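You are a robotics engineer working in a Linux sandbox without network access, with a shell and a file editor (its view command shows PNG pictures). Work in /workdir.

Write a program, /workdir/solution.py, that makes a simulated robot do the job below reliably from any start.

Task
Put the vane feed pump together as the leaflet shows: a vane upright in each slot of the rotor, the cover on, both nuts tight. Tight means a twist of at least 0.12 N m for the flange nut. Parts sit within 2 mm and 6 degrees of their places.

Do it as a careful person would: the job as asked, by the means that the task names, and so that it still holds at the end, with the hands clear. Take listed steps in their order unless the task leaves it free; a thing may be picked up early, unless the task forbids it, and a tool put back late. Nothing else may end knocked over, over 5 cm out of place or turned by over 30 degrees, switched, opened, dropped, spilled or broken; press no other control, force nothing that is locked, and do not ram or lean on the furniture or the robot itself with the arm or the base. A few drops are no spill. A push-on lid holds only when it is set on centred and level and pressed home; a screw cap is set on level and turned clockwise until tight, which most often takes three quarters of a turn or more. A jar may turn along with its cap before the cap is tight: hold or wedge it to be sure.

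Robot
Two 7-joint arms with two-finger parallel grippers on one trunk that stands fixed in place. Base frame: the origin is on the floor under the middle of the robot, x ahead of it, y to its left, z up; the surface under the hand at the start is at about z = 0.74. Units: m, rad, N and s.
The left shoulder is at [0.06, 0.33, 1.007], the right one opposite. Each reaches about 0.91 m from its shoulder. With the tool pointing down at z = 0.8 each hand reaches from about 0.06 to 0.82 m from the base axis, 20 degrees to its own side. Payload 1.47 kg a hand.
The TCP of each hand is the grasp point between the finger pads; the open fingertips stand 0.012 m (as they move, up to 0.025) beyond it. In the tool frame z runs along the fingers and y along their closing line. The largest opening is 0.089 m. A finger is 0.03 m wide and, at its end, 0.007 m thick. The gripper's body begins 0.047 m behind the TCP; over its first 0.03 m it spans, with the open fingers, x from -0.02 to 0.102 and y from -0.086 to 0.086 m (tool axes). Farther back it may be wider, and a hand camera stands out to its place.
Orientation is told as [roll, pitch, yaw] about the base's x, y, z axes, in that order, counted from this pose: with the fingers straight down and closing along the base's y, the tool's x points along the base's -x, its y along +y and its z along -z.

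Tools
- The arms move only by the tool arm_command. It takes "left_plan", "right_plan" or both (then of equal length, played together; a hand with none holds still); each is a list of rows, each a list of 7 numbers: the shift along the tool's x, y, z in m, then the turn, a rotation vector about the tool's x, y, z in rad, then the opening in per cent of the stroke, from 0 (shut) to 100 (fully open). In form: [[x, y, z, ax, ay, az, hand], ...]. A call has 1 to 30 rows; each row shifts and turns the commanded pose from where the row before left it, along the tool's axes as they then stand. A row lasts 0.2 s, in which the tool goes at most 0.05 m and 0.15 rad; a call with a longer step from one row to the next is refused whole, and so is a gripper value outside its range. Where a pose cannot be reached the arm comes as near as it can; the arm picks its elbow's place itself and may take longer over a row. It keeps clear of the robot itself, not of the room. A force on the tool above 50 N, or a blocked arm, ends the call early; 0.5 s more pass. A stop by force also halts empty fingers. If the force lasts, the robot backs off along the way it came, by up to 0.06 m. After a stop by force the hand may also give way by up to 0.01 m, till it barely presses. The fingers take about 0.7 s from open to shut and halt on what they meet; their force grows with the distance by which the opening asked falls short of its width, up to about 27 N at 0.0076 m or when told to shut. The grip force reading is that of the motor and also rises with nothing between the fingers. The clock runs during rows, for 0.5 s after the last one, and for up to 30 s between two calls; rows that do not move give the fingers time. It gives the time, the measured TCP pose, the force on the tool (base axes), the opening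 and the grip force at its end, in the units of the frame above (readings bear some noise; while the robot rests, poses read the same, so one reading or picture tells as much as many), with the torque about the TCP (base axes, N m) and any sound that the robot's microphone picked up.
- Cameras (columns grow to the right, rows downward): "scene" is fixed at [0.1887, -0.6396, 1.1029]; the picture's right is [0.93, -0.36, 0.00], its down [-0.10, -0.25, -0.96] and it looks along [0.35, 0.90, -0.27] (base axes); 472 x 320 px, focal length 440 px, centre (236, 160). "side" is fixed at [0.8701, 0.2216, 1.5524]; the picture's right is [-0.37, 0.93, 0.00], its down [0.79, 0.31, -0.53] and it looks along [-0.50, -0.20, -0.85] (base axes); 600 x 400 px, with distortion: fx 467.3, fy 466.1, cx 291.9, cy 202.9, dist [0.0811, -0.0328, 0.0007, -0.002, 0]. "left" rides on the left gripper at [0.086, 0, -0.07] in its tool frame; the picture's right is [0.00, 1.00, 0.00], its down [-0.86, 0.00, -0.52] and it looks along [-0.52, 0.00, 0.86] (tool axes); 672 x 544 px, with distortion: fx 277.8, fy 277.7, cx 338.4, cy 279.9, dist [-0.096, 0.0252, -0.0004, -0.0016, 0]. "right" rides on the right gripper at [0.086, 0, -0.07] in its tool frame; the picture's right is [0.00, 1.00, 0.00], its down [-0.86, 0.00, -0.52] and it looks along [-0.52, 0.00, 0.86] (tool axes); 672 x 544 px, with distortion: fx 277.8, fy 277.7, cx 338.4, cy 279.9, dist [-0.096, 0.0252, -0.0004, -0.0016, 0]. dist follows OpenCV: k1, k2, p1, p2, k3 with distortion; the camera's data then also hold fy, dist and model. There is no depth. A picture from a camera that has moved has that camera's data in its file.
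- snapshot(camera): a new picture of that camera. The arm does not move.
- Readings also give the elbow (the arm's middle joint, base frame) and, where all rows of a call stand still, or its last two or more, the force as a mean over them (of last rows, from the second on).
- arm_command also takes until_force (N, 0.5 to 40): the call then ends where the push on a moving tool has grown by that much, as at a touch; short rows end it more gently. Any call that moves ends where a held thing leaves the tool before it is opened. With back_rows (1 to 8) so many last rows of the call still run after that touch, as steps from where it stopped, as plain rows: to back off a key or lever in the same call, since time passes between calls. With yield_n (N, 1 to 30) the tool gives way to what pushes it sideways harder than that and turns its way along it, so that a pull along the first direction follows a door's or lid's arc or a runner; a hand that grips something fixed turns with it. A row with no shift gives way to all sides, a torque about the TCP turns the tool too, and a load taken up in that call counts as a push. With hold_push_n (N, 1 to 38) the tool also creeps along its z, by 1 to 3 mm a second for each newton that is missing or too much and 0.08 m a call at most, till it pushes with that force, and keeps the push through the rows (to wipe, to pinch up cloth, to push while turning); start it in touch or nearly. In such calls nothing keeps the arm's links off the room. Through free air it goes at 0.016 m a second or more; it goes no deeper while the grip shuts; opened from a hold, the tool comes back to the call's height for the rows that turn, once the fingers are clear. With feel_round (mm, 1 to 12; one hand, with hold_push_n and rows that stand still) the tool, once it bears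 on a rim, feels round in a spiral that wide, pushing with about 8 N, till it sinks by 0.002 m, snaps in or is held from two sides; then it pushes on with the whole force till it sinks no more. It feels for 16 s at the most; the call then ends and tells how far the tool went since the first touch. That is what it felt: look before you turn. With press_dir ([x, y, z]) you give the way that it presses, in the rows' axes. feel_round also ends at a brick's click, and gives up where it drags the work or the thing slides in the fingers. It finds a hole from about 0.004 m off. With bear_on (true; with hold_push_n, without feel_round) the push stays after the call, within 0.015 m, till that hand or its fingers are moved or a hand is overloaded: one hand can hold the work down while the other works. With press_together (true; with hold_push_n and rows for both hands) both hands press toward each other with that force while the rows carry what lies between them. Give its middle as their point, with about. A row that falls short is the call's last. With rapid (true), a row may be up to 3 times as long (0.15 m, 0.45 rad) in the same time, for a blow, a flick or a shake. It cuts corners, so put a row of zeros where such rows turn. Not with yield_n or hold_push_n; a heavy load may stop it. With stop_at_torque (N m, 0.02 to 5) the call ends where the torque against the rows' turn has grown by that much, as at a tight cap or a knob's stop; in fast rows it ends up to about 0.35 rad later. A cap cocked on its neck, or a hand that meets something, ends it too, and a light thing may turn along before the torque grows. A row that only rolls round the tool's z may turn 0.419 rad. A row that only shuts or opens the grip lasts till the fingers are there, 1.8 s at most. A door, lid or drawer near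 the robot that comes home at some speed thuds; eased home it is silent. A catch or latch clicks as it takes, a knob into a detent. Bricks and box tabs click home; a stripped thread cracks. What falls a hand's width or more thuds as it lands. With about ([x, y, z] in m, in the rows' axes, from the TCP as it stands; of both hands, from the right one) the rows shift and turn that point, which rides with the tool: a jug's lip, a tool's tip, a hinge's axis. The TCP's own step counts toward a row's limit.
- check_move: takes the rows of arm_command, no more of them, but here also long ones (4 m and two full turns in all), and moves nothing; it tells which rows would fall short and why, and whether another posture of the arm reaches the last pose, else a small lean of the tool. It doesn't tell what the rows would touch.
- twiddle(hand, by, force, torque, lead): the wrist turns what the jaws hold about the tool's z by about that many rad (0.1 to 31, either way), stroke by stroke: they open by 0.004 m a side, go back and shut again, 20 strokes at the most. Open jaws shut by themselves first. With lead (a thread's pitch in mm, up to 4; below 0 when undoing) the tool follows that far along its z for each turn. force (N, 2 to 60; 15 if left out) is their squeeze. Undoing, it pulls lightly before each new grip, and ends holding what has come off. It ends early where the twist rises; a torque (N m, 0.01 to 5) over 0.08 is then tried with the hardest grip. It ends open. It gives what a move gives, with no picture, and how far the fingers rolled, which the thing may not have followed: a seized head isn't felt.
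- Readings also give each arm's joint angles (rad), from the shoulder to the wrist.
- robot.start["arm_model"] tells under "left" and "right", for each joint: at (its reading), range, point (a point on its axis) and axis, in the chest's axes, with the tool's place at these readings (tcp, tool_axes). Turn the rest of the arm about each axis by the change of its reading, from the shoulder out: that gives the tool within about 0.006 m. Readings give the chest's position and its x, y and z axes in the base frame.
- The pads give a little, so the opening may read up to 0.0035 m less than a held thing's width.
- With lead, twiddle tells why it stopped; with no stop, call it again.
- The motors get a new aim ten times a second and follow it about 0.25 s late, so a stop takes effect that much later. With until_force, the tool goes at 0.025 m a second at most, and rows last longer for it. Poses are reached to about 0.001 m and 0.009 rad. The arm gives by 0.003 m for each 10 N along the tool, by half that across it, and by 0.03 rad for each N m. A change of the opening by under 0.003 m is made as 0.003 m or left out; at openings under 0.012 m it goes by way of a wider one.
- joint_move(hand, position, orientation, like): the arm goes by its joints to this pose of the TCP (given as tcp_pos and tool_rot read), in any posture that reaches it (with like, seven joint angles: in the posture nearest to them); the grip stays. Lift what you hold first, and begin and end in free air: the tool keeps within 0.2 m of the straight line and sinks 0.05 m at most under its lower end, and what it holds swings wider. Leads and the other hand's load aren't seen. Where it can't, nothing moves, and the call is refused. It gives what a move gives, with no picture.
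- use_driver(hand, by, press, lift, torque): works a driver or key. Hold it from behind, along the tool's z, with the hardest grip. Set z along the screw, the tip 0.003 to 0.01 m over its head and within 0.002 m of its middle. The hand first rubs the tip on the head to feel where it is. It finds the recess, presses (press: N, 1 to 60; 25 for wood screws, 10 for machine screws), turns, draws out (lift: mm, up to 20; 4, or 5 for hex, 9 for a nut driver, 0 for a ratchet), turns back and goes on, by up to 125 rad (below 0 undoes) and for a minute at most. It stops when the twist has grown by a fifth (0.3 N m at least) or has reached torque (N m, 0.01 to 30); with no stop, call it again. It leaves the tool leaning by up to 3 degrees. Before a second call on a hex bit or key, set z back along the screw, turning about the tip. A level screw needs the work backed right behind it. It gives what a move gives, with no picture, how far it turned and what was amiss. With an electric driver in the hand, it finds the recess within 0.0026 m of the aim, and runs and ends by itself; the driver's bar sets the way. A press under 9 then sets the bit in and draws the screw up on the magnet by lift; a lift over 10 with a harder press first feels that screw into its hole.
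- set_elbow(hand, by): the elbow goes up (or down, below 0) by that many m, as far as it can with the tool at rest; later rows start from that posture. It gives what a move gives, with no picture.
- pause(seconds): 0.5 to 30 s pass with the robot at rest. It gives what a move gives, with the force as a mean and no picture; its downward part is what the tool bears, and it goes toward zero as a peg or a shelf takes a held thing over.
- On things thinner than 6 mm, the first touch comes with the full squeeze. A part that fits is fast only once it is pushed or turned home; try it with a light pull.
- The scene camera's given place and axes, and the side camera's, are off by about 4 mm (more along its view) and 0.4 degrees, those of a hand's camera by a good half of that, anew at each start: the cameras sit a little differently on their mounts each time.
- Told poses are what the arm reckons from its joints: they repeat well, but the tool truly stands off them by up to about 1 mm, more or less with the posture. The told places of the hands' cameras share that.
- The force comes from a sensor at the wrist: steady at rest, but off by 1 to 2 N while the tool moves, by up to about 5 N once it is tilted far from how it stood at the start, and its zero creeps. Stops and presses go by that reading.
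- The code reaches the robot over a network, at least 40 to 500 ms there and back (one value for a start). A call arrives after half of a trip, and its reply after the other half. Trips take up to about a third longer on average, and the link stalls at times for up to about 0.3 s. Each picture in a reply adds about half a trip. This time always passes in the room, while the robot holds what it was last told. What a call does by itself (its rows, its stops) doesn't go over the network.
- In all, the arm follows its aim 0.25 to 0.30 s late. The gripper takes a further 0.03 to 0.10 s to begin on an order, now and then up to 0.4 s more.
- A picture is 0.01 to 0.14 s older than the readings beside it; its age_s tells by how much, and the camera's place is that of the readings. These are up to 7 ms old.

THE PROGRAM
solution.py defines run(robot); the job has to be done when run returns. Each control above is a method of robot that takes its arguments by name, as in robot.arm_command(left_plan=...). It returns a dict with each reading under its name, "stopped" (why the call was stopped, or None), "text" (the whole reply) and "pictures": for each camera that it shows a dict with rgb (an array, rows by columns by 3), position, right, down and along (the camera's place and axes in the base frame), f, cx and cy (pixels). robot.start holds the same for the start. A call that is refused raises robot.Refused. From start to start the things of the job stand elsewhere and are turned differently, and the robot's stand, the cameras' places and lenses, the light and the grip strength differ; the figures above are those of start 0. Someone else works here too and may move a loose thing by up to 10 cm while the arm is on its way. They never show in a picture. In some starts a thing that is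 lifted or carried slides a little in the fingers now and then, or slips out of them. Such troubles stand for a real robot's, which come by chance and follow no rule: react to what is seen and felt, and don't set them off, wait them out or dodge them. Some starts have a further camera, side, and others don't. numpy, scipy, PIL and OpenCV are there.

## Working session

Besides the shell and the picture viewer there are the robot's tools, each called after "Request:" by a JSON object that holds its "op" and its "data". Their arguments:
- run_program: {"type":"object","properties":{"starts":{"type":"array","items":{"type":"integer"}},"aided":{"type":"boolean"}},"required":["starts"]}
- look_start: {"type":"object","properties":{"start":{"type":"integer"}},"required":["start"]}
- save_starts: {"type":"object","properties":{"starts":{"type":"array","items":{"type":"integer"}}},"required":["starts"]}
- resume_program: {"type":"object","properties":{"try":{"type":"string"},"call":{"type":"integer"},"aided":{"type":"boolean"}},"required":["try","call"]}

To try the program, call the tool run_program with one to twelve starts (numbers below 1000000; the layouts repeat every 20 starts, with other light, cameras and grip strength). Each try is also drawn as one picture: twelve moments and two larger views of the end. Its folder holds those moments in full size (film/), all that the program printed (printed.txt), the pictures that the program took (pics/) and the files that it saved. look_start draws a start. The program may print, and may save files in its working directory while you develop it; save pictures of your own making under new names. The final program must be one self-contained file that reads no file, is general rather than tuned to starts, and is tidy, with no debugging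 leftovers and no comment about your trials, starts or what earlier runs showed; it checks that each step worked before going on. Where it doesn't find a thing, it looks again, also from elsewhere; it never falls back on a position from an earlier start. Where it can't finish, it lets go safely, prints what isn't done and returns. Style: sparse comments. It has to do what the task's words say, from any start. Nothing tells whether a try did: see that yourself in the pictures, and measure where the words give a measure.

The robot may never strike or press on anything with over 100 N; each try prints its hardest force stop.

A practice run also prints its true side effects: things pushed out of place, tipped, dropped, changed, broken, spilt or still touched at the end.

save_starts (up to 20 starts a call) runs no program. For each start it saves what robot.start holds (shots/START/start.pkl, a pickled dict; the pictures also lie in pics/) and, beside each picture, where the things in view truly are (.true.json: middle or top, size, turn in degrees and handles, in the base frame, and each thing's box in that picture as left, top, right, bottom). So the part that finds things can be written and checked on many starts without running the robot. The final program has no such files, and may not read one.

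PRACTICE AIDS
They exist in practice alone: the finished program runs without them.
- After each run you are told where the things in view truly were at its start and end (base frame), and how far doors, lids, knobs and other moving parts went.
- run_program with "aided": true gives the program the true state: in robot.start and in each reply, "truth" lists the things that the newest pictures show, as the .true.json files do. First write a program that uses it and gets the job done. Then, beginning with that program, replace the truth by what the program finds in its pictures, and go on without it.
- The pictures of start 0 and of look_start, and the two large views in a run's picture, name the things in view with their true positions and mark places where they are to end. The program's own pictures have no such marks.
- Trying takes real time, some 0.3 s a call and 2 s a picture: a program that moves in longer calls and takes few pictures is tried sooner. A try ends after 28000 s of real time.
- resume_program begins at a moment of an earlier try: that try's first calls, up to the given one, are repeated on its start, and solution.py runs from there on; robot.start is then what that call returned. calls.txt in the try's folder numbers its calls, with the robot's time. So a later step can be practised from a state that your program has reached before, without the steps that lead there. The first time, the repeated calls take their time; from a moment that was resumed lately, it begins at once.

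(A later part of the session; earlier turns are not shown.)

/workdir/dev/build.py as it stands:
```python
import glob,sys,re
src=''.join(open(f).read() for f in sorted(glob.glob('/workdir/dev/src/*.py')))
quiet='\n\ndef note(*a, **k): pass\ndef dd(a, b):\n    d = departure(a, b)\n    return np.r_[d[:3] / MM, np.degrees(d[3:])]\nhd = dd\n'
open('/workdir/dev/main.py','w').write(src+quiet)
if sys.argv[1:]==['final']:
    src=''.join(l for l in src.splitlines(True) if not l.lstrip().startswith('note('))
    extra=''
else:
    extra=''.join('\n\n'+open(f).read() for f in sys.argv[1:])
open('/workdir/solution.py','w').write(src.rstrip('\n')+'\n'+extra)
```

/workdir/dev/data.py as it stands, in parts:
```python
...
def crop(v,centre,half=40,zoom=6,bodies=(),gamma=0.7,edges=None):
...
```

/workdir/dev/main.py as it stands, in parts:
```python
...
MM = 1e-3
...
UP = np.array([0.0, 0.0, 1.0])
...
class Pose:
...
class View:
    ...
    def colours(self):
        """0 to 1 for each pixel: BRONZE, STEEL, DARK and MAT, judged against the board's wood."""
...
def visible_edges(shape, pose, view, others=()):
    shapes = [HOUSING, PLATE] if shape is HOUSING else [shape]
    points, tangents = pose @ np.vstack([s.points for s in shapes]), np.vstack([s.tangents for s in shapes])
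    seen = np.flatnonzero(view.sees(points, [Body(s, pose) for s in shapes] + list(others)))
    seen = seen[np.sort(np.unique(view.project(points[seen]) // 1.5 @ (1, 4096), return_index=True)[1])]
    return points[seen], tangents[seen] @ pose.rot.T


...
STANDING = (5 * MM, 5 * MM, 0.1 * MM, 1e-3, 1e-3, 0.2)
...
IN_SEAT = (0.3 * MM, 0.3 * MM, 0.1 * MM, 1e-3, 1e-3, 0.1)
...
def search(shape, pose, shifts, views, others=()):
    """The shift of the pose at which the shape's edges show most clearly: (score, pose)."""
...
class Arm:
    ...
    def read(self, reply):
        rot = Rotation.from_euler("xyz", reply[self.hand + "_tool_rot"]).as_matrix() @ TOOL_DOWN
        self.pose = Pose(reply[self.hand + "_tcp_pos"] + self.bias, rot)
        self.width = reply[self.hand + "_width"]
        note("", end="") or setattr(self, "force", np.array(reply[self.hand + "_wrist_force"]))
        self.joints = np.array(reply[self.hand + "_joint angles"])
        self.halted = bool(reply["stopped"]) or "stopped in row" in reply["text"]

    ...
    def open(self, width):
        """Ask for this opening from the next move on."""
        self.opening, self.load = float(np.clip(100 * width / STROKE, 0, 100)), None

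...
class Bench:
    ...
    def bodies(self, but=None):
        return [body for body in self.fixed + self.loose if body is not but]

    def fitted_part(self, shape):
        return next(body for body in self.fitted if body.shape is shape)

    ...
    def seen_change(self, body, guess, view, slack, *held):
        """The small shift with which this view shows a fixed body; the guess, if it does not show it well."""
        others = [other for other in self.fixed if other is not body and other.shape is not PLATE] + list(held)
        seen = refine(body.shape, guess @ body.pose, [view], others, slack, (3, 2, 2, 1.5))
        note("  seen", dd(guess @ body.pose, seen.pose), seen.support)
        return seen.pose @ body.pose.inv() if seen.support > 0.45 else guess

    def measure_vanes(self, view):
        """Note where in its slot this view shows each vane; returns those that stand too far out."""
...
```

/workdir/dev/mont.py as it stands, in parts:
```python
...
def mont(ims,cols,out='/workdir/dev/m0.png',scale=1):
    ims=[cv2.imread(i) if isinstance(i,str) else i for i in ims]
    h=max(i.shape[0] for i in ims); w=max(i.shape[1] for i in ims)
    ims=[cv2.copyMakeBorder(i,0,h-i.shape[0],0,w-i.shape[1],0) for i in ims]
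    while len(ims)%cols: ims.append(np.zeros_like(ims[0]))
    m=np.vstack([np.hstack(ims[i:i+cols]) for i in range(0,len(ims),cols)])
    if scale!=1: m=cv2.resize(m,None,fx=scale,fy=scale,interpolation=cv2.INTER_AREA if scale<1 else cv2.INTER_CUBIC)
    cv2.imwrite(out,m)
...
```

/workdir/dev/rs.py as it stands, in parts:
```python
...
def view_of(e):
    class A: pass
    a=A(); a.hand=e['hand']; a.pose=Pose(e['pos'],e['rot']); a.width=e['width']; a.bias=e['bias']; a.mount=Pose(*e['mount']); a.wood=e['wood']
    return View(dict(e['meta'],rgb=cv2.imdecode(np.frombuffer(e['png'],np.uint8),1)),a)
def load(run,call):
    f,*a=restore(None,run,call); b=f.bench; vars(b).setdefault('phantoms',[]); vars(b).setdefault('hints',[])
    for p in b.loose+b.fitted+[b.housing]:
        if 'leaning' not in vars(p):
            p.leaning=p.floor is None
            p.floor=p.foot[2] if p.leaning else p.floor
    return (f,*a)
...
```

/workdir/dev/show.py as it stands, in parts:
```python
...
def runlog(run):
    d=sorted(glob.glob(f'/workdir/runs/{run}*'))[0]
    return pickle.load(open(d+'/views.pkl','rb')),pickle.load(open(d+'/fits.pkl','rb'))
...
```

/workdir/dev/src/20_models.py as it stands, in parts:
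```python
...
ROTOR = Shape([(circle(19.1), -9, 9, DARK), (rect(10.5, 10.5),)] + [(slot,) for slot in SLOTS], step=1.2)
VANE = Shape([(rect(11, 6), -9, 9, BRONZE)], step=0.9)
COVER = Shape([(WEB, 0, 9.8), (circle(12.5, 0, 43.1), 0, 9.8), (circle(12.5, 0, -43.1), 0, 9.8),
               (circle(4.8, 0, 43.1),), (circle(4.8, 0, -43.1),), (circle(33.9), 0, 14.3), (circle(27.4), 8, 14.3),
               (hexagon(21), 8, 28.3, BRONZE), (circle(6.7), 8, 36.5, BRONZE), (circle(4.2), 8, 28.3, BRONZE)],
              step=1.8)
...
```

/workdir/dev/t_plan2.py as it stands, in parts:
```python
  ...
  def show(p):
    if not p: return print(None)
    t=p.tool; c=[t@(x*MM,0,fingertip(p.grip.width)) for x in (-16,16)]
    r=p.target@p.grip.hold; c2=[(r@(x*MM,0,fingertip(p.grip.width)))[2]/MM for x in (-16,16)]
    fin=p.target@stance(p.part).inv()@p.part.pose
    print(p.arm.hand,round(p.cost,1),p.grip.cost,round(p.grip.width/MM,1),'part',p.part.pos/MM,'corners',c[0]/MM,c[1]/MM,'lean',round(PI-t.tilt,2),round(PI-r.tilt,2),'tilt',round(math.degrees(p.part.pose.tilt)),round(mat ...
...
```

```bash
cd /workdir/dev; cat src/70_work.py; cat x_nudge.py
```

```text
# ---------------------------------------------------------------- the job

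# The opening with which the fingertips press on a fitted part, and the height of that face over its origin.
PRESS = {RING: (43 * MM, 9 * MM), ROTOR: (20 * MM, 9 * MM), VANE: (0.0, 9 * MM), COVER: (0.0, 36.5 * MM),
         NUT: (10 * MM, 6 * MM)}
FLUSH = 2 * MM


class Fitter:
    def __init__(self, robot):
        self.robot, self.bench = robot, Bench(robot)
        self.plan, self.tight = None, 0

    def look_for(self, arm, part):
        """Forget where the part was, and look for it from two sides of where the hand is."""
        bench, spot = self.bench, arm.pose @ (0, 0, fingertip(arm.width))
        bench.loose.remove(part)
        if arm.aim.pos[2] < TRAVEL_Z - 8 * MM:
            arm.rise()
        if arm.aim.tilt < 2:
            arm.turn_down()
        bench.look_at(arm, spot)

    def approach(self, plan):
        """Bring the open hand over the part, measuring it on the way; True if the plan still holds."""
        bench, arm, part = self.bench, plan.arm, plan.part
        bench.use(arm)
        arm.open(STROKE)
        above = arm.upright((*part.pos[:2], max(TRAVEL_Z, part.top + 0.07)), arm.roll(plan.tool))
        arm.travel(min((above.along(x=-x * MM) for x in (50, 25, 0)), key=lambda pose: arm.effort(pose) == np.inf))
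        views = [arm.look()]
        if not bench.locate(part, views):
            return False
        bench.review(views)
        if not has_room(bench, plan):
            return False
        arm.open(plan.opening)
        if not arm.travel(plan.over(18 * MM)):
            bench.mishaps.append((arm, plan.tool))
            return False
        return bench.locate(part, views + [arm.look()]) and has_room(bench, plan)

    def take(self, plan):
        """Pick the part up; True if it is in the hand."""
        arm, grip, tool = plan.arm, plan.grip, plan.tool
        if arm.move(plan.over(), step=0.01, rest=1, until_force=8):
            arm.creep(tool, force=4)
        note("  at part", dd(tool, arm.pose), arm.halted)
        if np.linalg.norm(arm.pose.pos - tool.pos) < (1.8 * MM if arm.halted else 3 * MM):
            arm.grip(0)
            note("  gripped", arm.width / MM, grip.width / MM, arm.force)
            if arm.holds(grip.width):
                plan.held, arm.load = grip.hold.inv().moved(*(tool.inv() @ arm.pose).pos * (-1, 0, -1)), grip.width
                arm.rise(ahead=max(self.bench.housing.pos[0] - 0.12 - plan.part.pos[0], 0))
                return True
            self.bench.phantoms.append(plan.part.pos)
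            arm.grip(plan.opening)
        self.bench.mishaps.append((arm, tool))
        arm.move(plan.over(), step=5 * MM)
        self.look_for(arm, plan.part)
        return False

    def set_down(self, plan):
        """Lower the part on its target till it touches, and let it go."""
        arm, tool = plan.arm, plan.target @ plan.held.inv()
        arm.travel(tool.moved(z=plan.lift + 15 * MM))
        if arm.creep(tool.moved(z=plan.lift + 3 * MM), force=4):
            arm.creep(tool.moved(z=plan.lift - 3 * MM), force=3, step=MM)
        note("  set down", dd(tool, arm.pose), arm.halted, arm.force, arm.width / MM)
        arm.grip(arm.width + 5 * MM)
        if 2 < arm.aim.tilt < PI - 0.2:
            arm.move(arm.aim.along(z=-25 * MM), step=5 * MM)
        arm.rise()

    def shift(self, plan):
        self.set_down(plan)
        self.look_for(plan.arm, plan.part)

    def drag(self, plan):
        arm = plan.arm
        arm.open(0)
        if arm.move(plan.over(), step=0.01, rest=3, until_force=8):
            if not arm.creep(plan.tool.moved(z=-4 * MM), force=3, step=1.5 * MM):
                note("  on top", dd(plan.tool, arm.pose), arm.halted, arm.force)
                arm.rub(plan.target.pos - stance(plan.part).pos)
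                note("  dragged", dd(plan.tool, arm.pose), arm.halted, arm.force)
        self.bench.mishaps.append((arm, plan.tool))
        self.look_for(arm, plan.part)

    def put_back(self, plan):
        """Give the plan up, and set the part down in the open."""
        def cost(place):
            tool = place @ plan.held.inv()
            return plan.arm.effort(tool) + room.cost(tool, plan.grip.width, plan.opening, 5 * MM)[0]

        bench, part = self.bench, plan.part
        note("  PUT BACK")
        bench.mishaps.append((plan.arm, plan.target @ plan.held.inv()))
        if plan.arm.aim.tilt < 2:
            plan.arm.turn_down()
        room = Room(bench.heights(but=part))
        places = clearings(bench, part, np.eye(3) if part.upright else stance(part).rot)
        plan.target, plan.lift = min(places, key=cost), 0.0
        self.shift(plan)

    def stand(self, plan):
        part = plan.part
        if not plan.arm.turn_level(plan.target @ plan.held.inv()):
            return self.put_back(plan)
        self.set_down(plan)
        part.pose = plan.target if plan.target.tilt < 2 else plan.target.turned(x=PI)
        part.floor = part.foot[2]
        plan.arm.turn_down()

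    def sight(self, plan):
        """From one picture, measure the part in the hand; returns the target as this arm sees it."""
        bench, shape = self.bench, plan.part.shape
        view = plan.arm.look()
        part = find_in_hand(shape, plan.held, view, bench.fixed)
        plan.held = view.tool.inv() @ part.pose
        if shape is NUT:
            return plan.target
        change = bench.seen_change(bench.housing, Pose(), view, STANDING, part)
        if shape is VANE:
            change = bench.seen_change(bench.fitted_part(ROTOR), change, view, IN_SEAT, part)
        return change @ plan.target

    def enter(self, plan):
        """Lower the part from over its seat till it is well in; returns the seat as seen, or None."""
        arm, shape = plan.arm, plan.part.shape
        entry, bottom = ENTRY[shape], plan.lift or -1.5 * MM
        for attempt in range(5):
            target = self.sight(plan)
            tool = target @ plan.held.inv()
            arm.descend(tool.moved(z=bottom), entry + 2 * MM - bottom, force=11 if attempt else 5)
            note("  down", dd(tool, arm.pose), arm.halted, arm.force, arm.width / MM)
            if attempt > 1 and arm.pose.pos[2] - tool.pos[2] > INSIDE[shape]:
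                arm.feel()
                note("  felt", dd(tool, arm.pose))
            if arm.pose.pos[2] - tool.pos[2] < INSIDE[shape]:
                if shape is VANE:
                    inward = unit((self.bench.fitted_part(ROTOR).pos - plan.target.pos) * (1, 1, 0))
                    off = tool.moved(z=bottom).pos - arm.pose.pos
                    arm.creep(arm.aim.moved(*inward * (off @ inward + 1.4 * MM)).moved(z=off[2]), step=0.7 * MM)
                    note("  slid in", off @ inward / MM, dd(tool, arm.pose), arm.halted)
                return target
            arm.move(Pose((*arm.aim.pos[:2], tool.pos[2] + entry + 10 * MM), arm.aim.rot), step=5 * MM, rest=2)
        return None

    def insert(self, plan):
        """Bring the part into its seat and let it slide home."""
        arm = plan.arm
        seen = arm.travel(plan.target.moved(z=ENTRY[plan.part.shape] + 10 * MM) @ plan.held.inv()) and self.enter(plan)
        if not seen:
            return self.put_back(plan)
        arm.grip(arm.width + 5 * MM)
        arm.move(arm.aim.moved(z=22 * MM), step=8 * MM)
        self.settle(arm, plan.part, plan.target, seen)

    def settle(self, arm, part, seat, seen):
        """Press on the part in its seat, which this arm sees at seen; it is fitted if it feels and looks so."""
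        shape = part.shape
        height = self.press(arm, shape, seen)
        if shape is not NUT and FLUSH < height < 5 * MM:
            height = self.press(arm, shape, seen, force=20)
        arm.rise()
        fitted = Body(shape, seat.moved(z=height if shape is NUT else 0))
        if -FLUSH < height < (INSIDE[NUT] if shape is NUT else FLUSH) and self.shows(arm, fitted):
            self.bench.loose.remove(part)
            self.bench.fitted.append(fitted)
        else:
            note("  NOT SEATED")
            self.look_for(arm, part)

    def push_home(self, shape):
        """Finish the fitting of a part that lies in its seat; False if there is none."""
        bench = self.bench
        for part, seat in itertools.product(bench.find(shape), bench.seats(shape)):
            sunk = part.pos[2] - seat.pos[2] < INSIDE[shape]
            if sunk and apart(part.pos, seat.pos) < 2 * MM and part.pose.tilt < 0.1:
                note("PUSH HOME", NAMES[shape], dd(seat, part.pose))
                arm, tool = bench.hand_for((*seat.pos[:2], TRAVEL_Z + 10 * MM))
                arm.travel(tool)
                self.settle(arm, part, seat, seat)
                return True
        return False

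    def press(self, arm, shape, seat, force=8):
        """Press on a fitted part with the fingertips; returns how high over its seat it stands."""
        opening, face = PRESS[shape]
        tool = Pose(seat @ (0, 0, face + fingertip(opening)), turn(*swing(arm.aim.rot[:, 2], -UP)) @ arm.aim.rot)
        arm.open(opening)
        arm.move(Pose((*tool.pos[:2], arm.aim.pos[2]), tool.rot))
        if arm.aim.pos[2] < tool.pos[2] + 5 * MM or arm.creep(tool.moved(z=3 * MM), force):
            arm.creep(tool.moved(z=-0.75 * force * MM), force, step=1.5 * MM)
        note("  pressed", (arm.pose.pos[2] - tool.pos[2]) / MM, arm.halted, arm.force, arm.width / MM)
        return arm.pose.pos[2] - tool.pos[2]

    def shows(self, arm, part):
        """Whether the part is to be seen in its seat, from where the hand is or from another side."""
        arm.open(STROKE)
        first = arm.roll(arm.aim)
        for roll in (first, first + math.copysign(1.2, PI - first)):
            arm.travel(arm.upright((*part.pos[:2], TRAVEL_Z + 10 * MM), roll).along(x=-25 * MM))
            view = arm.look()
            seen = refine(part.shape, part.pose, [view], self.bench.fixed, KNOWN)
            note("  check", dd(part.pose, seen.pose), seen.support, colour_misfit(seen, [view], self.bench.fixed))
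            if seen.support > 0.42 and colour_misfit(seen, [view], self.bench.fixed) < 0.3:
                return True
        return False

    def choose(self, shape):
        """The next move toward having a part of this kind in the pump: its plan and its action, or None."""
        bench, best, least = self.bench, None, np.inf
        parts = bench.find(shape)
        if not parts:
            raise Trouble(f"no {NAMES[shape]} is to be found")
        parts = [part for part in parts if part.top > HOUSING_Z] or parts
        options = [(plan_fit, self.insert, 0), (plan_stand, self.stand, 3), (plan_topple, self.shift, 3),
                   (plan_lay, self.shift, 3), (plan_shift, self.shift, 11), (plan_clear, self.shift, 18),
                   (plan_drag, self.drag, 26)]
        for planner, action, detour in options:
            plan = cheapest(planner(bench, part) for part in parts) if detour < least else None
            if plan and plan.cost + detour < least:
                best, least = (plan, action), plan.cost + detour
                note("", end="") or setattr(self, "planner", planner.__name__)
        note(*((NAMES[best[0].part.shape].upper(), self.planner, best[0].arm.hand, best[0].part.pos / MM, "tilt", round(math.degrees(best[0].part.pose.tilt)), "cost", best[0].cost, "grip", best[0].grip.cost, "lift", best[0].lift / MM) if best else ("NO PLAN",)))
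        return best

    def advance(self, shape):
        """Make one move with a part of this kind; parts that cannot be got at are looked for anew."""
        choice = self.choose(shape)
        if not choice:
            for part in self.bench.known(shape):
                self.bench.doubt(part)
            return
        plan, action = choice
        self.plan = plan
        try:
            if self.approach(plan) and (action == self.drag or self.take(plan)):
                action(plan)
        except Slip:
            note("  SLIP", plan.arm.pose.pos / MM)
            self.look_for(plan.arm, plan.part)

    def fit(self, shape):
        """Get one more part of this kind into the pump."""
        before, pushed = len(self.bench.fitted), False
        for _ in range(24):
            pushed = not pushed and self.push_home(shape)
            if not pushed:
                self.advance(shape)
            if len(self.bench.fitted) > before:
                return
        raise Trouble(f"the {NAMES[shape]} cannot be got into the pump")

    def tighten(self, nut):
        """Run the nut down; True if it came tight and is felt to sit on the cover."""
        bench = self.bench
        seat = Pose((*nut.pos[:2], HOUSING_Z + NUT_SEAT))
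        arm, tool = bench.hand_for(seat @ (0, 0, 1.2 * MM + fingertip(14 * MM)))
        height, stop = max(nut.pos[2] - seat.pos[2], 0), ""
        note("TIGHTEN", arm.hand, height / MM)
        arm.open(23 * MM)
        if not (arm.travel(tool.moved(z=height + 20 * MM)) and arm.descend(tool.moved(z=height), 7 * MM)):
            bench.mishaps.append((arm, tool))
            return False
        for _ in range(10):
            stop = arm.twiddle(np.clip((height + 0.6 * MM) / PITCH * 2 * PI, 3, 16))
            height = max(arm.pose.pos[2] - tool.pos[2], 0)
            note("  height", dd(tool, arm.pose))
            arm.move(Pose(tool.moved(z=height).pos, turn(*swing(arm.aim.rot[:, 2], -UP)) @ arm.aim.rot))
            if stop:
                break
        if height > 1.5 * FLUSH:
            arm.twiddle(-PI)
        else:
            # The twist reads high in a quick stroke, so go on as far as the hardest grip can take the nut.
            stop += arm.twiddle(5, force=60, torque=1.7 * TORQUE)
        arm.grip(23 * MM)
        arm.move(arm.aim.moved(z=16 * MM), step=8 * MM)
        height = self.press(arm, NUT, seat)
        nut.pose = seat.moved(z=height)
        arm.rise()
        return "torque" in stop and height < FLUSH

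    def assemble(self):
        while self.bench.to_fit:
            self.fit(self.bench.to_fit[0])
        # Twice round, since each nut shifts the cover under the other.
        for _ in range(2):
            self.tight = sum(any(self.tighten(nut) for _ in range(3)) for nut in self.bench.fitted[-2:])
        if self.tight < 2:
            raise Trouble("a flange nut does not come tight")

    def undone(self):
        parts = [f"fit a {NAMES[shape]}" for shape in self.bench.to_fit]
        return ", ".join(parts + ["tighten a flange nut"] * (2 - self.tight))

    def withdraw(self):
        """Put down what is still held, and take both hands away."""
        with contextlib.suppress(Slip, self.robot.Refused):
            if self.plan and self.plan.arm.load:
                self.put_back(self.plan)
        for arm in self.bench.arms:
            with contextlib.suppress(Slip, self.robot.Refused):
                arm.park()


def run(robot):
    fitter = Fitter(robot)
    try:
        fitter.bench.explore()
        fitter.assemble()
        print("The pump is assembled and both nuts are tight.")
    except Exception as reason:
        print(f"Stopped: {reason}. Not done: {fitter.undone()}.")
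    fitter.withdraw()
def vanes_true(robot):
    t = robot.last.get('truth')
    return str(t)[:0]
def run(robot):
    fitter = first(robot)
    bench = fitter.bench
    rotor = bench.fitted_part(ROTOR)
    seat = min(bench.seats(VANE), key=lambda s: s.pos[0])
    out = unit((seat.pos - rotor.pos) * (1, 1, 0))
    arm, tool = bench.hand_for((*seat.pos[:2], TRAVEL_Z))
    arm.open(STROKE); arm.travel(tool.along(x=-25 * MM)); arm.look()
    for k in range(2):
        corner = np.array([-12.5 * MM, 6 * MM, fingertip(0) - 0.5 * MM])
        rot = tool.rot @ turn(x=0.2, y=0.25)
        spot = rotor.pos + out * (21 - 4 * k) * MM + UP * 9 * MM
        at = Pose(spot - rot @ corner, rot)
        arm.open(0)
        arm.travel(at.moved(z=15 * MM))
        arm.creep(at.moved(z=-4 * MM), force=3, step=1.5 * MM)
        note('on top', hd(at, arm.pose), arm.force, arm.halted)
        arm.rub(-out * 7 * MM)
        note('rubbed', hd(at, arm.pose), arm.force)
        arm.rise()
        arm.open(STROKE); arm.travel(tool.along(x=-25 * MM)); arm.look()
    print(''.join(NOTES))
    dump()
```

```bash
cd /workdir/dev; cat src/30_vision.py | head -310; cat t_mv.py; cat rs.py; cat res; cat ed.py; cat x_stop.py
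```

```text
# ---------------------------------------------------------------- pictures

CAMERA = Pose((85.7 * MM, 0, -70 * MM), turn(y=-0.5425) @ turn(z=PI / 2))


def ramp(x, low, high):
    return np.clip((x - low) / (high - low), 0, 1)


def sample(image, uv, mode=cv2.INTER_LINEAR):
    flat = np.ascontiguousarray(uv, np.float32).reshape(-1, 2)
    padded = np.zeros(((len(flat) // 512 + 1) * 512, 2), np.float32)
    padded[:len(flat)] = flat
    values = cv2.remap(image, padded.reshape(-1, 512, 2), None, mode)
    return values.reshape(len(padded), -1)[:len(flat)].reshape(uv.shape[:-1] + image.shape[2:])


class View:
    """A hand camera's picture, placed by the TCP reading and the arm's calibrated camera mount."""

    def __init__(self, picture, arm):
        self.arm = arm
        axes = np.array([picture["right"], picture["down"], picture["along"]], float).T
        self.told = Pose(arm.pose.pos - arm.bias, Rotation.from_matrix(axes).as_matrix() @ CAMERA.rot.T)
        self.focal = np.array([picture["f"], picture.get("fy", picture["f"])])
        self.centre = np.array([picture["cx"], picture["cy"]]) - 0.5
        self.dist = np.array(picture.get("dist", np.zeros(5)), float)
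        self.image = np.asarray(picture["rgb"], np.float32)
        self.width = arm.width
        self.clear = self.past_fingers(arm.width)

    @property
    def tool(self):
        return self.told.moved(*self.arm.bias)

    @property
    def camera(self):
        return self.tool @ self.arm.mount

    def project(self, points):
        camera = self.camera
        q = (points - camera.pos) @ camera.rot
        depth = np.maximum(q[..., 2], 1e-3)
        x, y = np.clip(q[..., 0] / depth, -2, 2), np.clip(q[..., 1] / depth, -2, 2)
        k1, k2, p1, p2, k3 = self.dist
        r = x * x + y * y
        gain = 1 + r * (k1 + r * (k2 + r * k3))
        bent = [x * gain + 2 * p1 * x * y + p2 * (r + 2 * x * x), y * gain + p1 * (r + 2 * y * y) + 2 * p2 * x * y]
        return np.stack(bent, -1) * self.focal + self.centre

    def paint(self, image, points, value):
        hull = cv2.convexHull(self.project(points).astype(np.float32))
        return cv2.fillConvexPoly(image, np.round(hull).astype(np.int32), value)

    def past_fingers(self, width):
        clear = np.zeros(self.image.shape[:2], np.uint8)
        clear[4:-54, 4:-4] = 1
        for box in hand_boxes(width, width)[:10]:
            self.paint(clear, self.tool @ list(itertools.product(*box.reshape(3, 2))), 0)
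        return cv2.erode(clear, np.ones((5, 5), np.uint8))

    def sees(self, points, bodies=()):
        seen = sample(self.clear, self.project(points), cv2.INTER_NEAREST) > 0
        eye = self.camera.pos
        rays = unit(points - eye)
        for body in bodies:
            near = seen & (np.linalg.norm(np.cross(rays, body.pos - eye), axis=-1) < body.shape.radius + MM)
            if near.any():
                local = body.pose.inv()
                seen[near] = ~body.shape.blocks(local @ points[near], local @ eye)
        return seen

    def outline(self, points, tangents):
        """Pixels and unit normals of edge points."""
        uv = self.project(points)
        run = unit(self.project(points + tangents * MM) - uv)
        return uv, np.c_[run[:, 1], -run[:, 0]]

    def tensor(self):
        soft = cv2.GaussianBlur(np.log(self.image + 25), (0, 0), 0.8)
        gx, gy = (cv2.Sobel(soft, cv2.CV_32F, *order) / 8 for order in ((1, 0), (0, 1)))
        return np.dstack([(gx * gx).sum(2), (gx * gy).sum(2), (gy * gy).sum(2)])

    def contrast(self, uv, normals):
        """0 to 1: how clearly an edge runs across the normals at these pixels."""
        xx, xy, yy = np.moveaxis(sample(self.tensor, uv), -1, 0)
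        nx, ny = normals[..., 0], normals[..., 1]
        across = nx * nx * xx + 2 * nx * ny * xy + ny * ny * yy
        excess = np.maximum(across - 3 * (xx + yy - across), 0)
        return np.sqrt(excess / (xx + yy + 0.06 ** 2))

    def hues(self):
        """Red over green, green over blue, and brightness, all as logarithms."""
        r, g, b = np.moveaxis(np.log(cv2.GaussianBlur(self.image, (0, 0), 0.8) + 6), -1, 0)
        return np.dstack([r - g, g - b, (r + g + b) / 3])

    def colours(self):
        """0 to 1 for each pixel: BRONZE, STEEL, DARK and MAT, judged against the board's wood."""
        red, yellow, light = np.moveaxis(self.hues - self.arm.wood, -1, 0)
        bronze = ramp(red + yellow, 0.1, 0.25)
        mat = ramp(yellow - red, 0.02, 0.14) * ramp(-yellow, 0.02, 0.08)
        dark = ramp(-light, 0.25, 0.6) * ramp(-yellow, 0.05, 0.2) * (1 - mat * ramp(light, -1.2, -0.8))
        steel = np.maximum(ramp(-yellow, 0.12, 0.24) * (1 - mat), dark)
        return np.dstack([bronze, steel, dark, mat]).astype(np.float32)

    def edge_offsets(self, uv, normals, reach):
        """Distance along each normal to the likeliest edge, in pixels, and its weight."""
        steps = np.arange(-reach - 1.5, reach + 1.6, 0.5)
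        line = uv[:, None] + normals[:, None] * steps[:, None]
        beside = (normals[:, ::-1] * (1, -1))[:, None]
        profile = sum(sample(self.image, line + k * beside, cv2.INTER_CUBIC) for k in (-1, 0, 1)) / 3
        slope = ndimage.gaussian_filter1d(np.linalg.norm(profile[:, 2:] - profile[:, :-2], axis=2), 0.8, axis=1)
        before, here, after, steps = slope[:, :-2], slope[:, 1:-1], slope[:, 2:], steps[2:-2]
        merit = ((here >= after) & (here > before)) * np.sqrt(here) * np.exp(-(steps / reach) ** 2)
        best = np.arange(len(uv)), merit.argmax(1)
        fraction = (before - after)[best] / np.minimum((before - 2 * here + after)[best], -1e-6) / 2
        weight = (merit[best] > 0) * np.clip((here[best] - 2.5) / 8, 0, 1)
        return steps[best[1]] + np.clip(fraction, -1, 1) / 2, weight


def edge_terms(view, points, tangents, reach):
    """For edge points: how a shift moves each across its edge in the picture, its offset there, and a weight."""
    uv, normals = view.outline(points, tangents)
    pull = np.stack([((view.project(points + e * 1e-4) - uv) * normals).sum(1) / 1e-4 for e in np.eye(3)], 1)
    return (pull, *view.edge_offsets(uv, normals, reach))


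def leverage(frame, points, pull):
    """The pull of edge points on a shift and a turn of the frame that carries them."""
    pull = pull @ frame.rot
    return np.c_[pull, np.cross(frame.inv() @ points, pull)]


def departure(start, pose):
    change = start.inv() @ pose
    return np.r_[change.pos, rotvec(change.rot)]


def stepped(pose, step):
    return pose @ Pose(step[:3], turn(*step[3:6]))


def solve(terms, reach, drift, slack):
    """Robust least squares on rows (derivatives, offset, weight); returns the step and the share that match."""
    terms = np.vstack(terms)
    jacobian, offsets, weights = terms[:, :-2], terms[:, -2], terms[:, -1]
    stiffness, step = (1.0 / np.asarray(slack, float)) ** 2, np.zeros(len(drift))
    for scale in (reach, reach / 2, reach / 3, reach / 4, reach / 4):
        w = weights / (1 + ((offsets - jacobian @ step) / scale) ** 2)
        step = np.linalg.solve(jacobian.T @ (jacobian * w[:, None]) + np.diag(stiffness),
                               jacobian.T @ (w * offsets) - stiffness * drift)
    return step, np.mean(weights * (np.abs(offsets - jacobian @ step) < 0.8))


def visible_edges(shape, pose, view, others=()):
    shapes = [HOUSING, PLATE] if shape is HOUSING else [shape]
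    points, tangents = pose @ np.vstack([s.points for s in shapes]), np.vstack([s.tangents for s in shapes])
    seen = np.flatnonzero(view.sees(points, [Body(s, pose) for s in shapes] + list(others)))
    seen = seen[np.sort(np.unique(view.project(points[seen]) // 1.5 @ (1, 4096), return_index=True)[1])]
    return points[seen], tangents[seen] @ pose.rot.T


# How far off a pose may be, in x, y, z and about them.
LEVEL = (5 * MM, 5 * MM, 5 * MM, 1e-3, 1e-3, 0.2)
FLAT = (5 * MM, 5 * MM, MM, 1e-3, 1e-3, 0.2)
STANDING = (5 * MM, 5 * MM, 0.1 * MM, 1e-3, 1e-3, 0.2)
LEANING = (4 * MM, 4 * MM, 0.5 * MM, 0.15, 0.15, 0.2)
COCKED = (3 * MM, 3 * MM, 2 * MM, 0.15, 0.15, 0.2)
KNOWN = (MM, MM, 0.5 * MM, 0.03, 0.03, 0.05)
IN_SEAT = (0.3 * MM, 0.3 * MM, 0.1 * MM, 1e-3, 1e-3, 0.1)
IN_HAND = (0.7 * MM, 0.5 * MM, 1.5 * MM, 0.03, 0.03, 0.03)


def refine(shape, start, views, others, slack, reaches=(4, 3, 2, 1.5), origin=None, enough=22):
    """Move a shape until its edges lie on those in the pictures; slack is how far off it may be, at its foot or in
    the given frame.

    Where there are several views, each may be misplaced a little. With fewer than enough edge points in a view,
    the support is cut.
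    """
    frame = origin = origin or Pose(Body(shape, start).foot if slack is LEANING else start.pos)
    within, errors, share = origin.inv() @ start, np.zeros((len(views), 3)), 0.0
    slack = np.r_[slack, np.full(errors.size, 0.2 * MM if len(views) > 1 else 1e-6)]
    for reach in reaches:
        terms = []
        for k, view in enumerate(views):
            points, tangents = visible_edges(shape, (frame @ within).moved(*errors[k]), view, others)
            if len(points):
                pull, offsets, weights = edge_terms(view, points, tangents, reach)
                terms.append(np.c_[leverage(frame, points, pull), np.kron(np.eye(len(views))[k], pull),
                                   offsets, weights])
        if sum(map(len, terms)) < 6:
            return Body(shape, start, 0.0)
        step, share = solve(terms, reach, np.r_[departure(origin, frame), errors.ravel()], slack)
        frame, errors = stepped(frame, step), errors + step[6:].reshape(-1, 3)
    return Body(shape, frame @ within, share * min(1.0, sum(map(len, terms)) / (enough * len(views))))


def clearest(bodies):
    return max(bodies, key=lambda body: body.support)


def calibrate(arm, views, bodies, reaches=(3, 2, 1.5)):
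    """Fit the camera's mount to the open pads and to the bodies, which are measured along with it but keep their
    heights from one another; returns the share of edges that match."""
    pads, along = pad_edges()
    slack, share = (3 * MM,) * 3 + (2e-3,) * 3 + (5 * MM,) + STANDING * len(bodies), 0.0
    for reach in reaches:
        terms = []
        for view in views:
            edges = [visible_edges(body.shape, body.pose, view, bodies[:k]) for k, body in enumerate(bodies)]
            for k, (points, tangents) in enumerate([(view.tool @ pads, along @ view.tool.rot.T)] + edges):
                if len(points):
                    pull, offsets, weights = edge_terms(view, points, tangents, reach)
                    own = [leverage(body.pose, points, pull) * (i == k) for i, body in enumerate(bodies, 1)]
                    terms.append(np.column_stack([-leverage(view.camera, points, pull), pull[:, 2] * (k > 0), *own,
                                                  offsets, weights]))
        step, share = solve(terms, reach, np.r_[departure(CAMERA, arm.mount), np.zeros(len(slack) - 6)], slack)
        arm.mount = stepped(arm.mount, step)
        for body, own in zip(bodies, step[7:].reshape(-1, 6)):
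            body.pose = stepped(body.pose, own).moved(z=step[6])
    return share


def search(shape, pose, shifts, views, others=()):
    """The shift of the pose at which the shape's edges show most clearly: (score, pose)."""
    total, count = np.zeros(len(shifts)), 0
    for view in views:
        points, tangents = visible_edges(shape, pose, view, others)
        if not len(points):
            continue
        thin = max(1, len(points) // 60)
        uv, normals = view.outline(points[::thin], tangents[::thin])
        slide = view.project(pose.pos + shifts) - view.project(pose.pos)
        total += view.contrast(uv + slide[:, None], normals).sum(1)
        count += len(uv)
    return total.max() / (count + 10), pose.moved(*shifts[total.argmax()])


def lattice(radius, step, heights=(0.0,)):
    a = np.arange(-radius, radius + step / 2, step)
    return np.array([(x, y, z) for x in a for y in a for z in heights if math.hypot(x, y) <= radius * 1.05])


class Grid:
    """The work area seen from above."""

    def __init__(self, cell):
        self.cell, self.origin = cell, np.array([0.15, -0.55])
        self.size = (round(0.75 / cell), round(1.1 / cell))

    def points(self, z):
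        ij = np.moveaxis(np.indices(self.size), 0, -1)
        return np.dstack([self.origin + ij * self.cell, np.full(self.size, z)])

    def index(self, points):
        ij = np.round((points[..., :2] - self.origin) / self.cell).astype(int)
        return np.clip(ij[..., 0], 0, self.size[0] - 1), np.clip(ij[..., 1], 0, self.size[1] - 1)

    def paint(self, image, points, value):
        hull = cv2.convexHull(((points[:, :2] - self.origin) / self.cell)[:, ::-1].astype(np.float32))
        cv2.fillConvexPoly(image, np.round(hull * 16).astype(np.int32), value, shift=4)
        return image

    def peaks(self, score, spacing, floor, most):
        crest = (score == ndimage.maximum_filter(score, int(2 * spacing / self.cell) | 1)) & (score > floor)
        cells = np.argwhere(crest)[np.argsort(-score[crest])[:most]]
        return [self.origin + ij * self.cell for ij in cells]


GRID, FINE = Grid(2 * MM), Grid(MM)


def circle_scores(view, z, radii):
    """How well level circles of these radii at height z fit round each grid cell."""
    points = GRID.points(z)
    uv = view.project(points)
    seen = sample(view.clear, uv, cv2.INTER_NEAREST)
    score = np.zeros(GRID.size, np.float32)
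    angles = np.arange(12) * PI / 12
    for a in angles:
        radial = np.array([math.cos(a), math.sin(a)])
        run = unit(view.project(points + (-radial[1] * MM, radial[0] * MM, 0)) - uv)
        contrast = view.contrast(uv, run[..., ::-1] * (1, -1)) * seen
        for r in np.r_[radii, -np.array(radii)]:
            score += ndimage.shift(contrast, radial * r / GRID.cell, order=1)
    return score / (2 * len(angles) * len(radii))


def find_housing(views):
    best = Body(HOUSING, Pose())
    for view in views:
        for xy in GRID.peaks(circle_scores(view, HOUSING_Z, (34 * MM, 27.4 * MM)), 20 * MM, 0.2, 3):
            poses = [Pose((*xy, HOUSING_Z), turn(z=a)) for a in np.arange(0, PI, PI / 24)]
            pose = max((search(HOUSING, p, lattice(4 * MM, 2 * MM), [view]) for p in poses), key=lambda t: t[0])[1]
            for flip in (0, PI):
                body = refine(HOUSING, pose.turned(z=flip), [view], (), FLAT)
                best = clearest([best, body])
    return best


exec(open('/workdir/dev/rs.py').read())
import sys,glob,re
_note=note
for d in sorted(glob.glob('/workdir/runs/'+sys.argv[1]+'*')):
    run=d.split('/')[-1]
    try: txt=open(d+'/log.txt').read()
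    except Exception: continue
    m=re.search(r'\[v(\d+)\]  check[^\n]*\n(?:[^\n]*\n)*?(?:<\d+>)*<(\d+)>COVER plan',txt[txt.rfind('VANE plan'):])
    if not m: continue
    L,F=runlog(run)
    f,*_=load(run,int(m.group(2))); b=f.bench
    out=[]
    def note(*a,**k):
        if 'vane at' in a[0]: out.append('%5.1f %4.1f %.2f %.2f'%(a[1][0],a[1][1],a[2],a[3]))
    far=b.measure_vanes(view_of(L[int(m.group(1))]))
    print(run,len(far),' | '.join(out))
exec(open('/workdir/dev/main.py').read()); _n=note
exec(open('/workdir/dev/x_log.py').read())
np.set_printoptions(precision=2,suppress=True,linewidth=200)
def note(*a,end='\n'):
    print(*[np.round(x,2) if isinstance(x,(np.ndarray,float)) else x for x in a],end=end)
import time
from show import runlog, view_of as _vo
def view_of(e):
    class A: pass
    a=A(); a.hand=e['hand']; a.pose=Pose(e['pos'],e['rot']); a.width=e['width']; a.bias=e['bias']; a.mount=Pose(*e['mount']); a.wood=e['wood']
    return View(dict(e['meta'],rgb=cv2.imdecode(np.frombuffer(e['png'],np.uint8),1)),a)
def load(run,call):
    f,*a=restore(None,run,call); b=f.bench; vars(b).setdefault('phantoms',[]); vars(b).setdefault('hints',[])
    for p in b.loose+b.fitted+[b.housing]:
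        if 'leaning' not in vars(p):
            p.leaning=p.floor is None
            p.floor=p.foot[2] if p.leaning else p.floor
    return (f,*a)
def draw(b,views,parts,half=70):
    import show, mont
    mont.mont([show.crop(v,p.pos,half,420/2/half,[visible_edges(p.shape,p.pose,v,b.bodies(p))[0]]) for p in parts for v in views],min(3,len(views)*len(parts)))
def describe(p):
    if not p: return print(None)
    t=p.tool; r=p.target@p.grip.hold; fin=p.target@stance(p.part).inv()@p.part.pose
    print(p.arm.hand,'cost',round(p.cost,1),p.grip.cost,'w',round(p.grip.width/MM,1),'part',p.part.pos/MM,'tip',t@(0,0,fingertip(p.grip.width))/MM,'lean',round(PI-t.tilt,2),round(PI-r.tilt,2),'tilt',round(math.degrees(p.part.pose.tilt)),round(math.degrees(fin.tilt)),'lift',round(p.lift/MM,1),'to',fin.pos/MM)
def checkpoint(*a): pass
#!/bin/bash
# res RUN CALL [extra.py]
cat > x_res.py <<F
def first(robot):
    fitter, name, *args = restore(robot, '$1', $2)
    b = fitter.bench; vars(b).setdefault('phantoms',[]); vars(b).setdefault('hints',[])
    for p in b.loose + b.fitted + [b.housing]:
        if 'leaning' not in vars(p):
            p.leaning = p.floor is None
            p.floor = p.foot[2] if p.leaning else p.floor
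    if name == 'insert': fitter.insert(*args)
    return fitter
F
python3 build.py x_log.py x_run.py x_res.py $3
import glob
def _file(a):
    hits=[f for f in sorted(glob.glob('/workdir/dev/src/*.py')) if a in open(f).read()]
    if len(hits)!=1 or open(hits[0]).read().count(a)!=1:
        print('EDIT FAILED',len(hits),repr(a[:90])); return None
    return hits[0]
def sub(a, b):
    path=_file(a)
    if path: s=open(path).read(); open(path,'w').write(s.replace(a,b))
def between(a, b, new):
    path=_file(a)
    if path:
        s=open(path).read(); i=s.index(a)
        if b and b not in s[i+1:]: return print('EDIT FAILED end',repr(b))
        j=s.index(b,i+1) if b else len(s)
        open(path,'w').write(s[:i]+new+s[j:])
_fit = Fitter.fit
def fit(self, shape):
    if shape is not VANE: raise Trouble('test ends')
    _fit(self, shape)
Fitter.fit = fit
```

```bash
cd /workdir/dev; python3 build.py final; cat show.py | head -60; time python3 t_mv.py 03
```

```text
"""show.py run view[:shape]... -> crops with the fitted outlines"""
from main import *
import pickle,sys,glob
from mont import mont
np.set_printoptions(precision=2,suppress=True,linewidth=200)
SH=dict(RING=RING,ROTOR=ROTOR,VANE=VANE,COVER=COVER,NUT=NUT,HOUSING=HOUSING,PLATE=PLATE,BOARD=BOARD)
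class A: pass
def runlog(run):
    d=sorted(glob.glob(f'/workdir/runs/{run}*'))[0]
    return pickle.load(open(d+'/views.pkl','rb')),pickle.load(open(d+'/fits.pkl','rb'))
def view_of(e,bias=None):
    a=A(); a.hand=e['hand']; a.pose=Pose(e['pos'],e['rot']); a.width=e['width']; a.bias=e['bias']; a.mount=Pose(*e['mount']); a.wood=e['wood']
    v=View(dict(e['meta'],rgb=cv2.imdecode(np.frombuffer(e['png'],np.uint8),1)),a)
    if bias is not None: a.bias=bias
    return v
def bgr(v): return np.ascontiguousarray(v.image.astype(np.uint8)[...,::-1])
def crop(v,centre,half=40,zoom=6,edges=(),gamma=0.7):
    c=np.round(v.project(np.asarray(centre))).astype(int)
    im=cv2.copyMakeBorder(bgr(v),400,400,400,400,0); c=np.clip(c,-300,[970,840])
    im=im[c[1]-half+400:c[1]+half+400,c[0]-half+400:c[0]+half+400]
    im=(255*(cv2.resize(im,None,fx=zoom,fy=zoom,interpolation=cv2.INTER_CUBIC)/255.)**gamma).astype('uint8')
    for pts,col in zip(edges,[(0,0,255),(0,255,0),(255,128,0),(0,255,255)]*9):
        for p in (v.project(pts)-c+half+0.5)*zoom-0.5:
            cv2.circle(im,tuple(np.round(p*16).astype(int)),12,col,-1,cv2.LINE_AA,4)
    return im
def tile(L,F,k,half=60,size=420,draw=True):
    v=view_of(L[k]); fs=[f for f in F if f['at']==k][-4:]
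    E=[visible_edges(SH[f['shape']],Pose(*f['pose']),v,[Body(SH[n],Pose(p,r)) for n,p,r in f['others']])[0] for f in fs]
    small=[f for f in fs if f['shape']!='HOUSING']
    c=small[0]['pose'][0] if small else v.tool@(0,0,0.035)
    im=crop(v,c,half,size/2/half,E if draw else ())
    cv2.putText(im,str(k),(4,16),0,0.6,(0,255,255),2)
    return im
if __name__=='__main__':
    L,F=runlog(sys.argv[1]); ims=[]
    for a in sys.argv[2:]:
        k,*h=a.split(':')
        if h and h[0]=='full': ims.append(bgr(view_of(L[int(k)])))
        else: ims.append(tile(L,F,int(k),int(h[0]) if h else 60,draw=len(h)<2))
    mont(ims,min(len(ims),3 if ims[0].shape[1]<500 else 2))
034_start42 0 -14.5  0.0 0.80 0.57 |  -0.0 -14.7 0.79 0.59 |  14.3 -0.0 0.59 0.53 |   0.0 14.5 0.73 0.32
034_start44 0   0.0 -13.4 1.00 0.59 | -14.6 -0.0 0.80 0.57 |  14.3  0.0 0.61 0.54 |  -0.0 15.0 0.93 0.35
034_start47 0 -13.5  0.0 0.76 0.53 |  13.6 -0.0 0.70 0.52 |  -0.0 -14.7 0.83 0.57 |   0.0 10.2 0.57 0.32
034_start50 1   0.0 16.0 0.68 0.44 | -14.5  0.0 0.61 0.35 |  -0.0 -13.5 0.98 0.35 |  13.7 -0.0 0.51 0.28
034_start53 0 -13.4 -0.0 0.83 0.36 |  13.8  0.0 0.70 0.32 |  -0.0 14.6 0.52 0.13 |   0.0 -13.3 0.83 0.31
034_start54 1  -0.0 -13.4 0.88 0.54 | -14.3  0.0 0.62 0.56 |  13.6 -0.0 0.80 0.48 |   0.0 16.2 0.72 0.28
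034_start55 1   0.0 -13.4 0.97 0.43 | -19.2 -0.0 0.80 0.38 |  14.6  0.0 0.65 0.42 |  -0.0 10.4 0.70 0.18
034_start57 0  -0.0 -13.4 0.92 0.55 | -13.5  0.0 0.91 0.49 |  14.3 -0.0 0.64 0.46 |   0.0 14.8 0.55 0.32
034_start58 0  14.3 -0.0 0.55 0.41 | -14.2  0.0 0.77 0.32 |  -0.0 -13.3 0.73 0.38 |   0.0 14.8 0.62 0.15
034_start59 2 -13.4  0.0 0.95 0.44 |  16.1 -0.0 0.67 0.60 |   0.0 17.6 0.76 0.56 |  -0.0 -14.7 0.72 0.23
039_start62 1 -16.2  0.0 0.74 0.38 |  14.5 -0.0 0.72 0.39 |  -0.0 -14.7 0.97 0.77 |   0.0 14.6 0.56 0.33
039_start64 0  -0.0 -14.8 0.61 0.33 | -14.5  0.0 0.55 0.37 |   0.0 13.4 0.75 0.45 |  10.7 -0.0 0.60 0.32
039_start74 0   0.0 -14.6 0.61 0.19 | -14.9 -0.0 0.73 0.29 |  14.8  0.0 0.71 0.28 |  -0.0 15.0 0.97 0.36
real	0m6.699s
user	0m6.471s
sys	0m0.391s
```

```bash
cd /workdir/dev; cat > t_mv2.py <<'E'
exec(open('/workdir/dev/rs.py').read())
import sys,glob,re,show,mont
ims=[]
for run in sys.argv[1:]:
    d='/workdir/runs/'+run
    txt=open(d+'/log.txt').read()
    m=re.search(r'\[v(\d+)\]  check[^\n]*\n(?:[^\n]*\n)*?(?:<\d+>)*<(\d+)>COVER plan',txt[txt.rfind('VANE plan'):])
    L,F=runlog(run)
    f,*_=load(run,int(m.group(2))); b=f.bench
    def note(*a,**k): pass
    v=view_of(L[int(m.group(1))])
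    b.measure_vanes(v)
    rotor=b.fitted_part(ROTOR)
    change = b.seen_change(rotor, b.seen_change(b.housing, Pose(), v, STANDING), v, IN_SEAT)
    E=[visible_edges(VANE,change@p.pose,v,b.bodies(p))[0] for p in b.fitted if p.shape is VANE]
    ims+= [show.crop(v,rotor.pos+UP*9*MM,60,4,E)]
    br=(255*v.colours[...,[0,0,0]]).astype('float32'); v.image=br
    ims+= [show.crop(v,rotor.pos+UP*9*MM,60,4,E,1)]
mont.mont(ims,4)
E
python3 t_mv2.py 034_start47 034_start55 034_start59 039_start64
```

```text
(no output)
```

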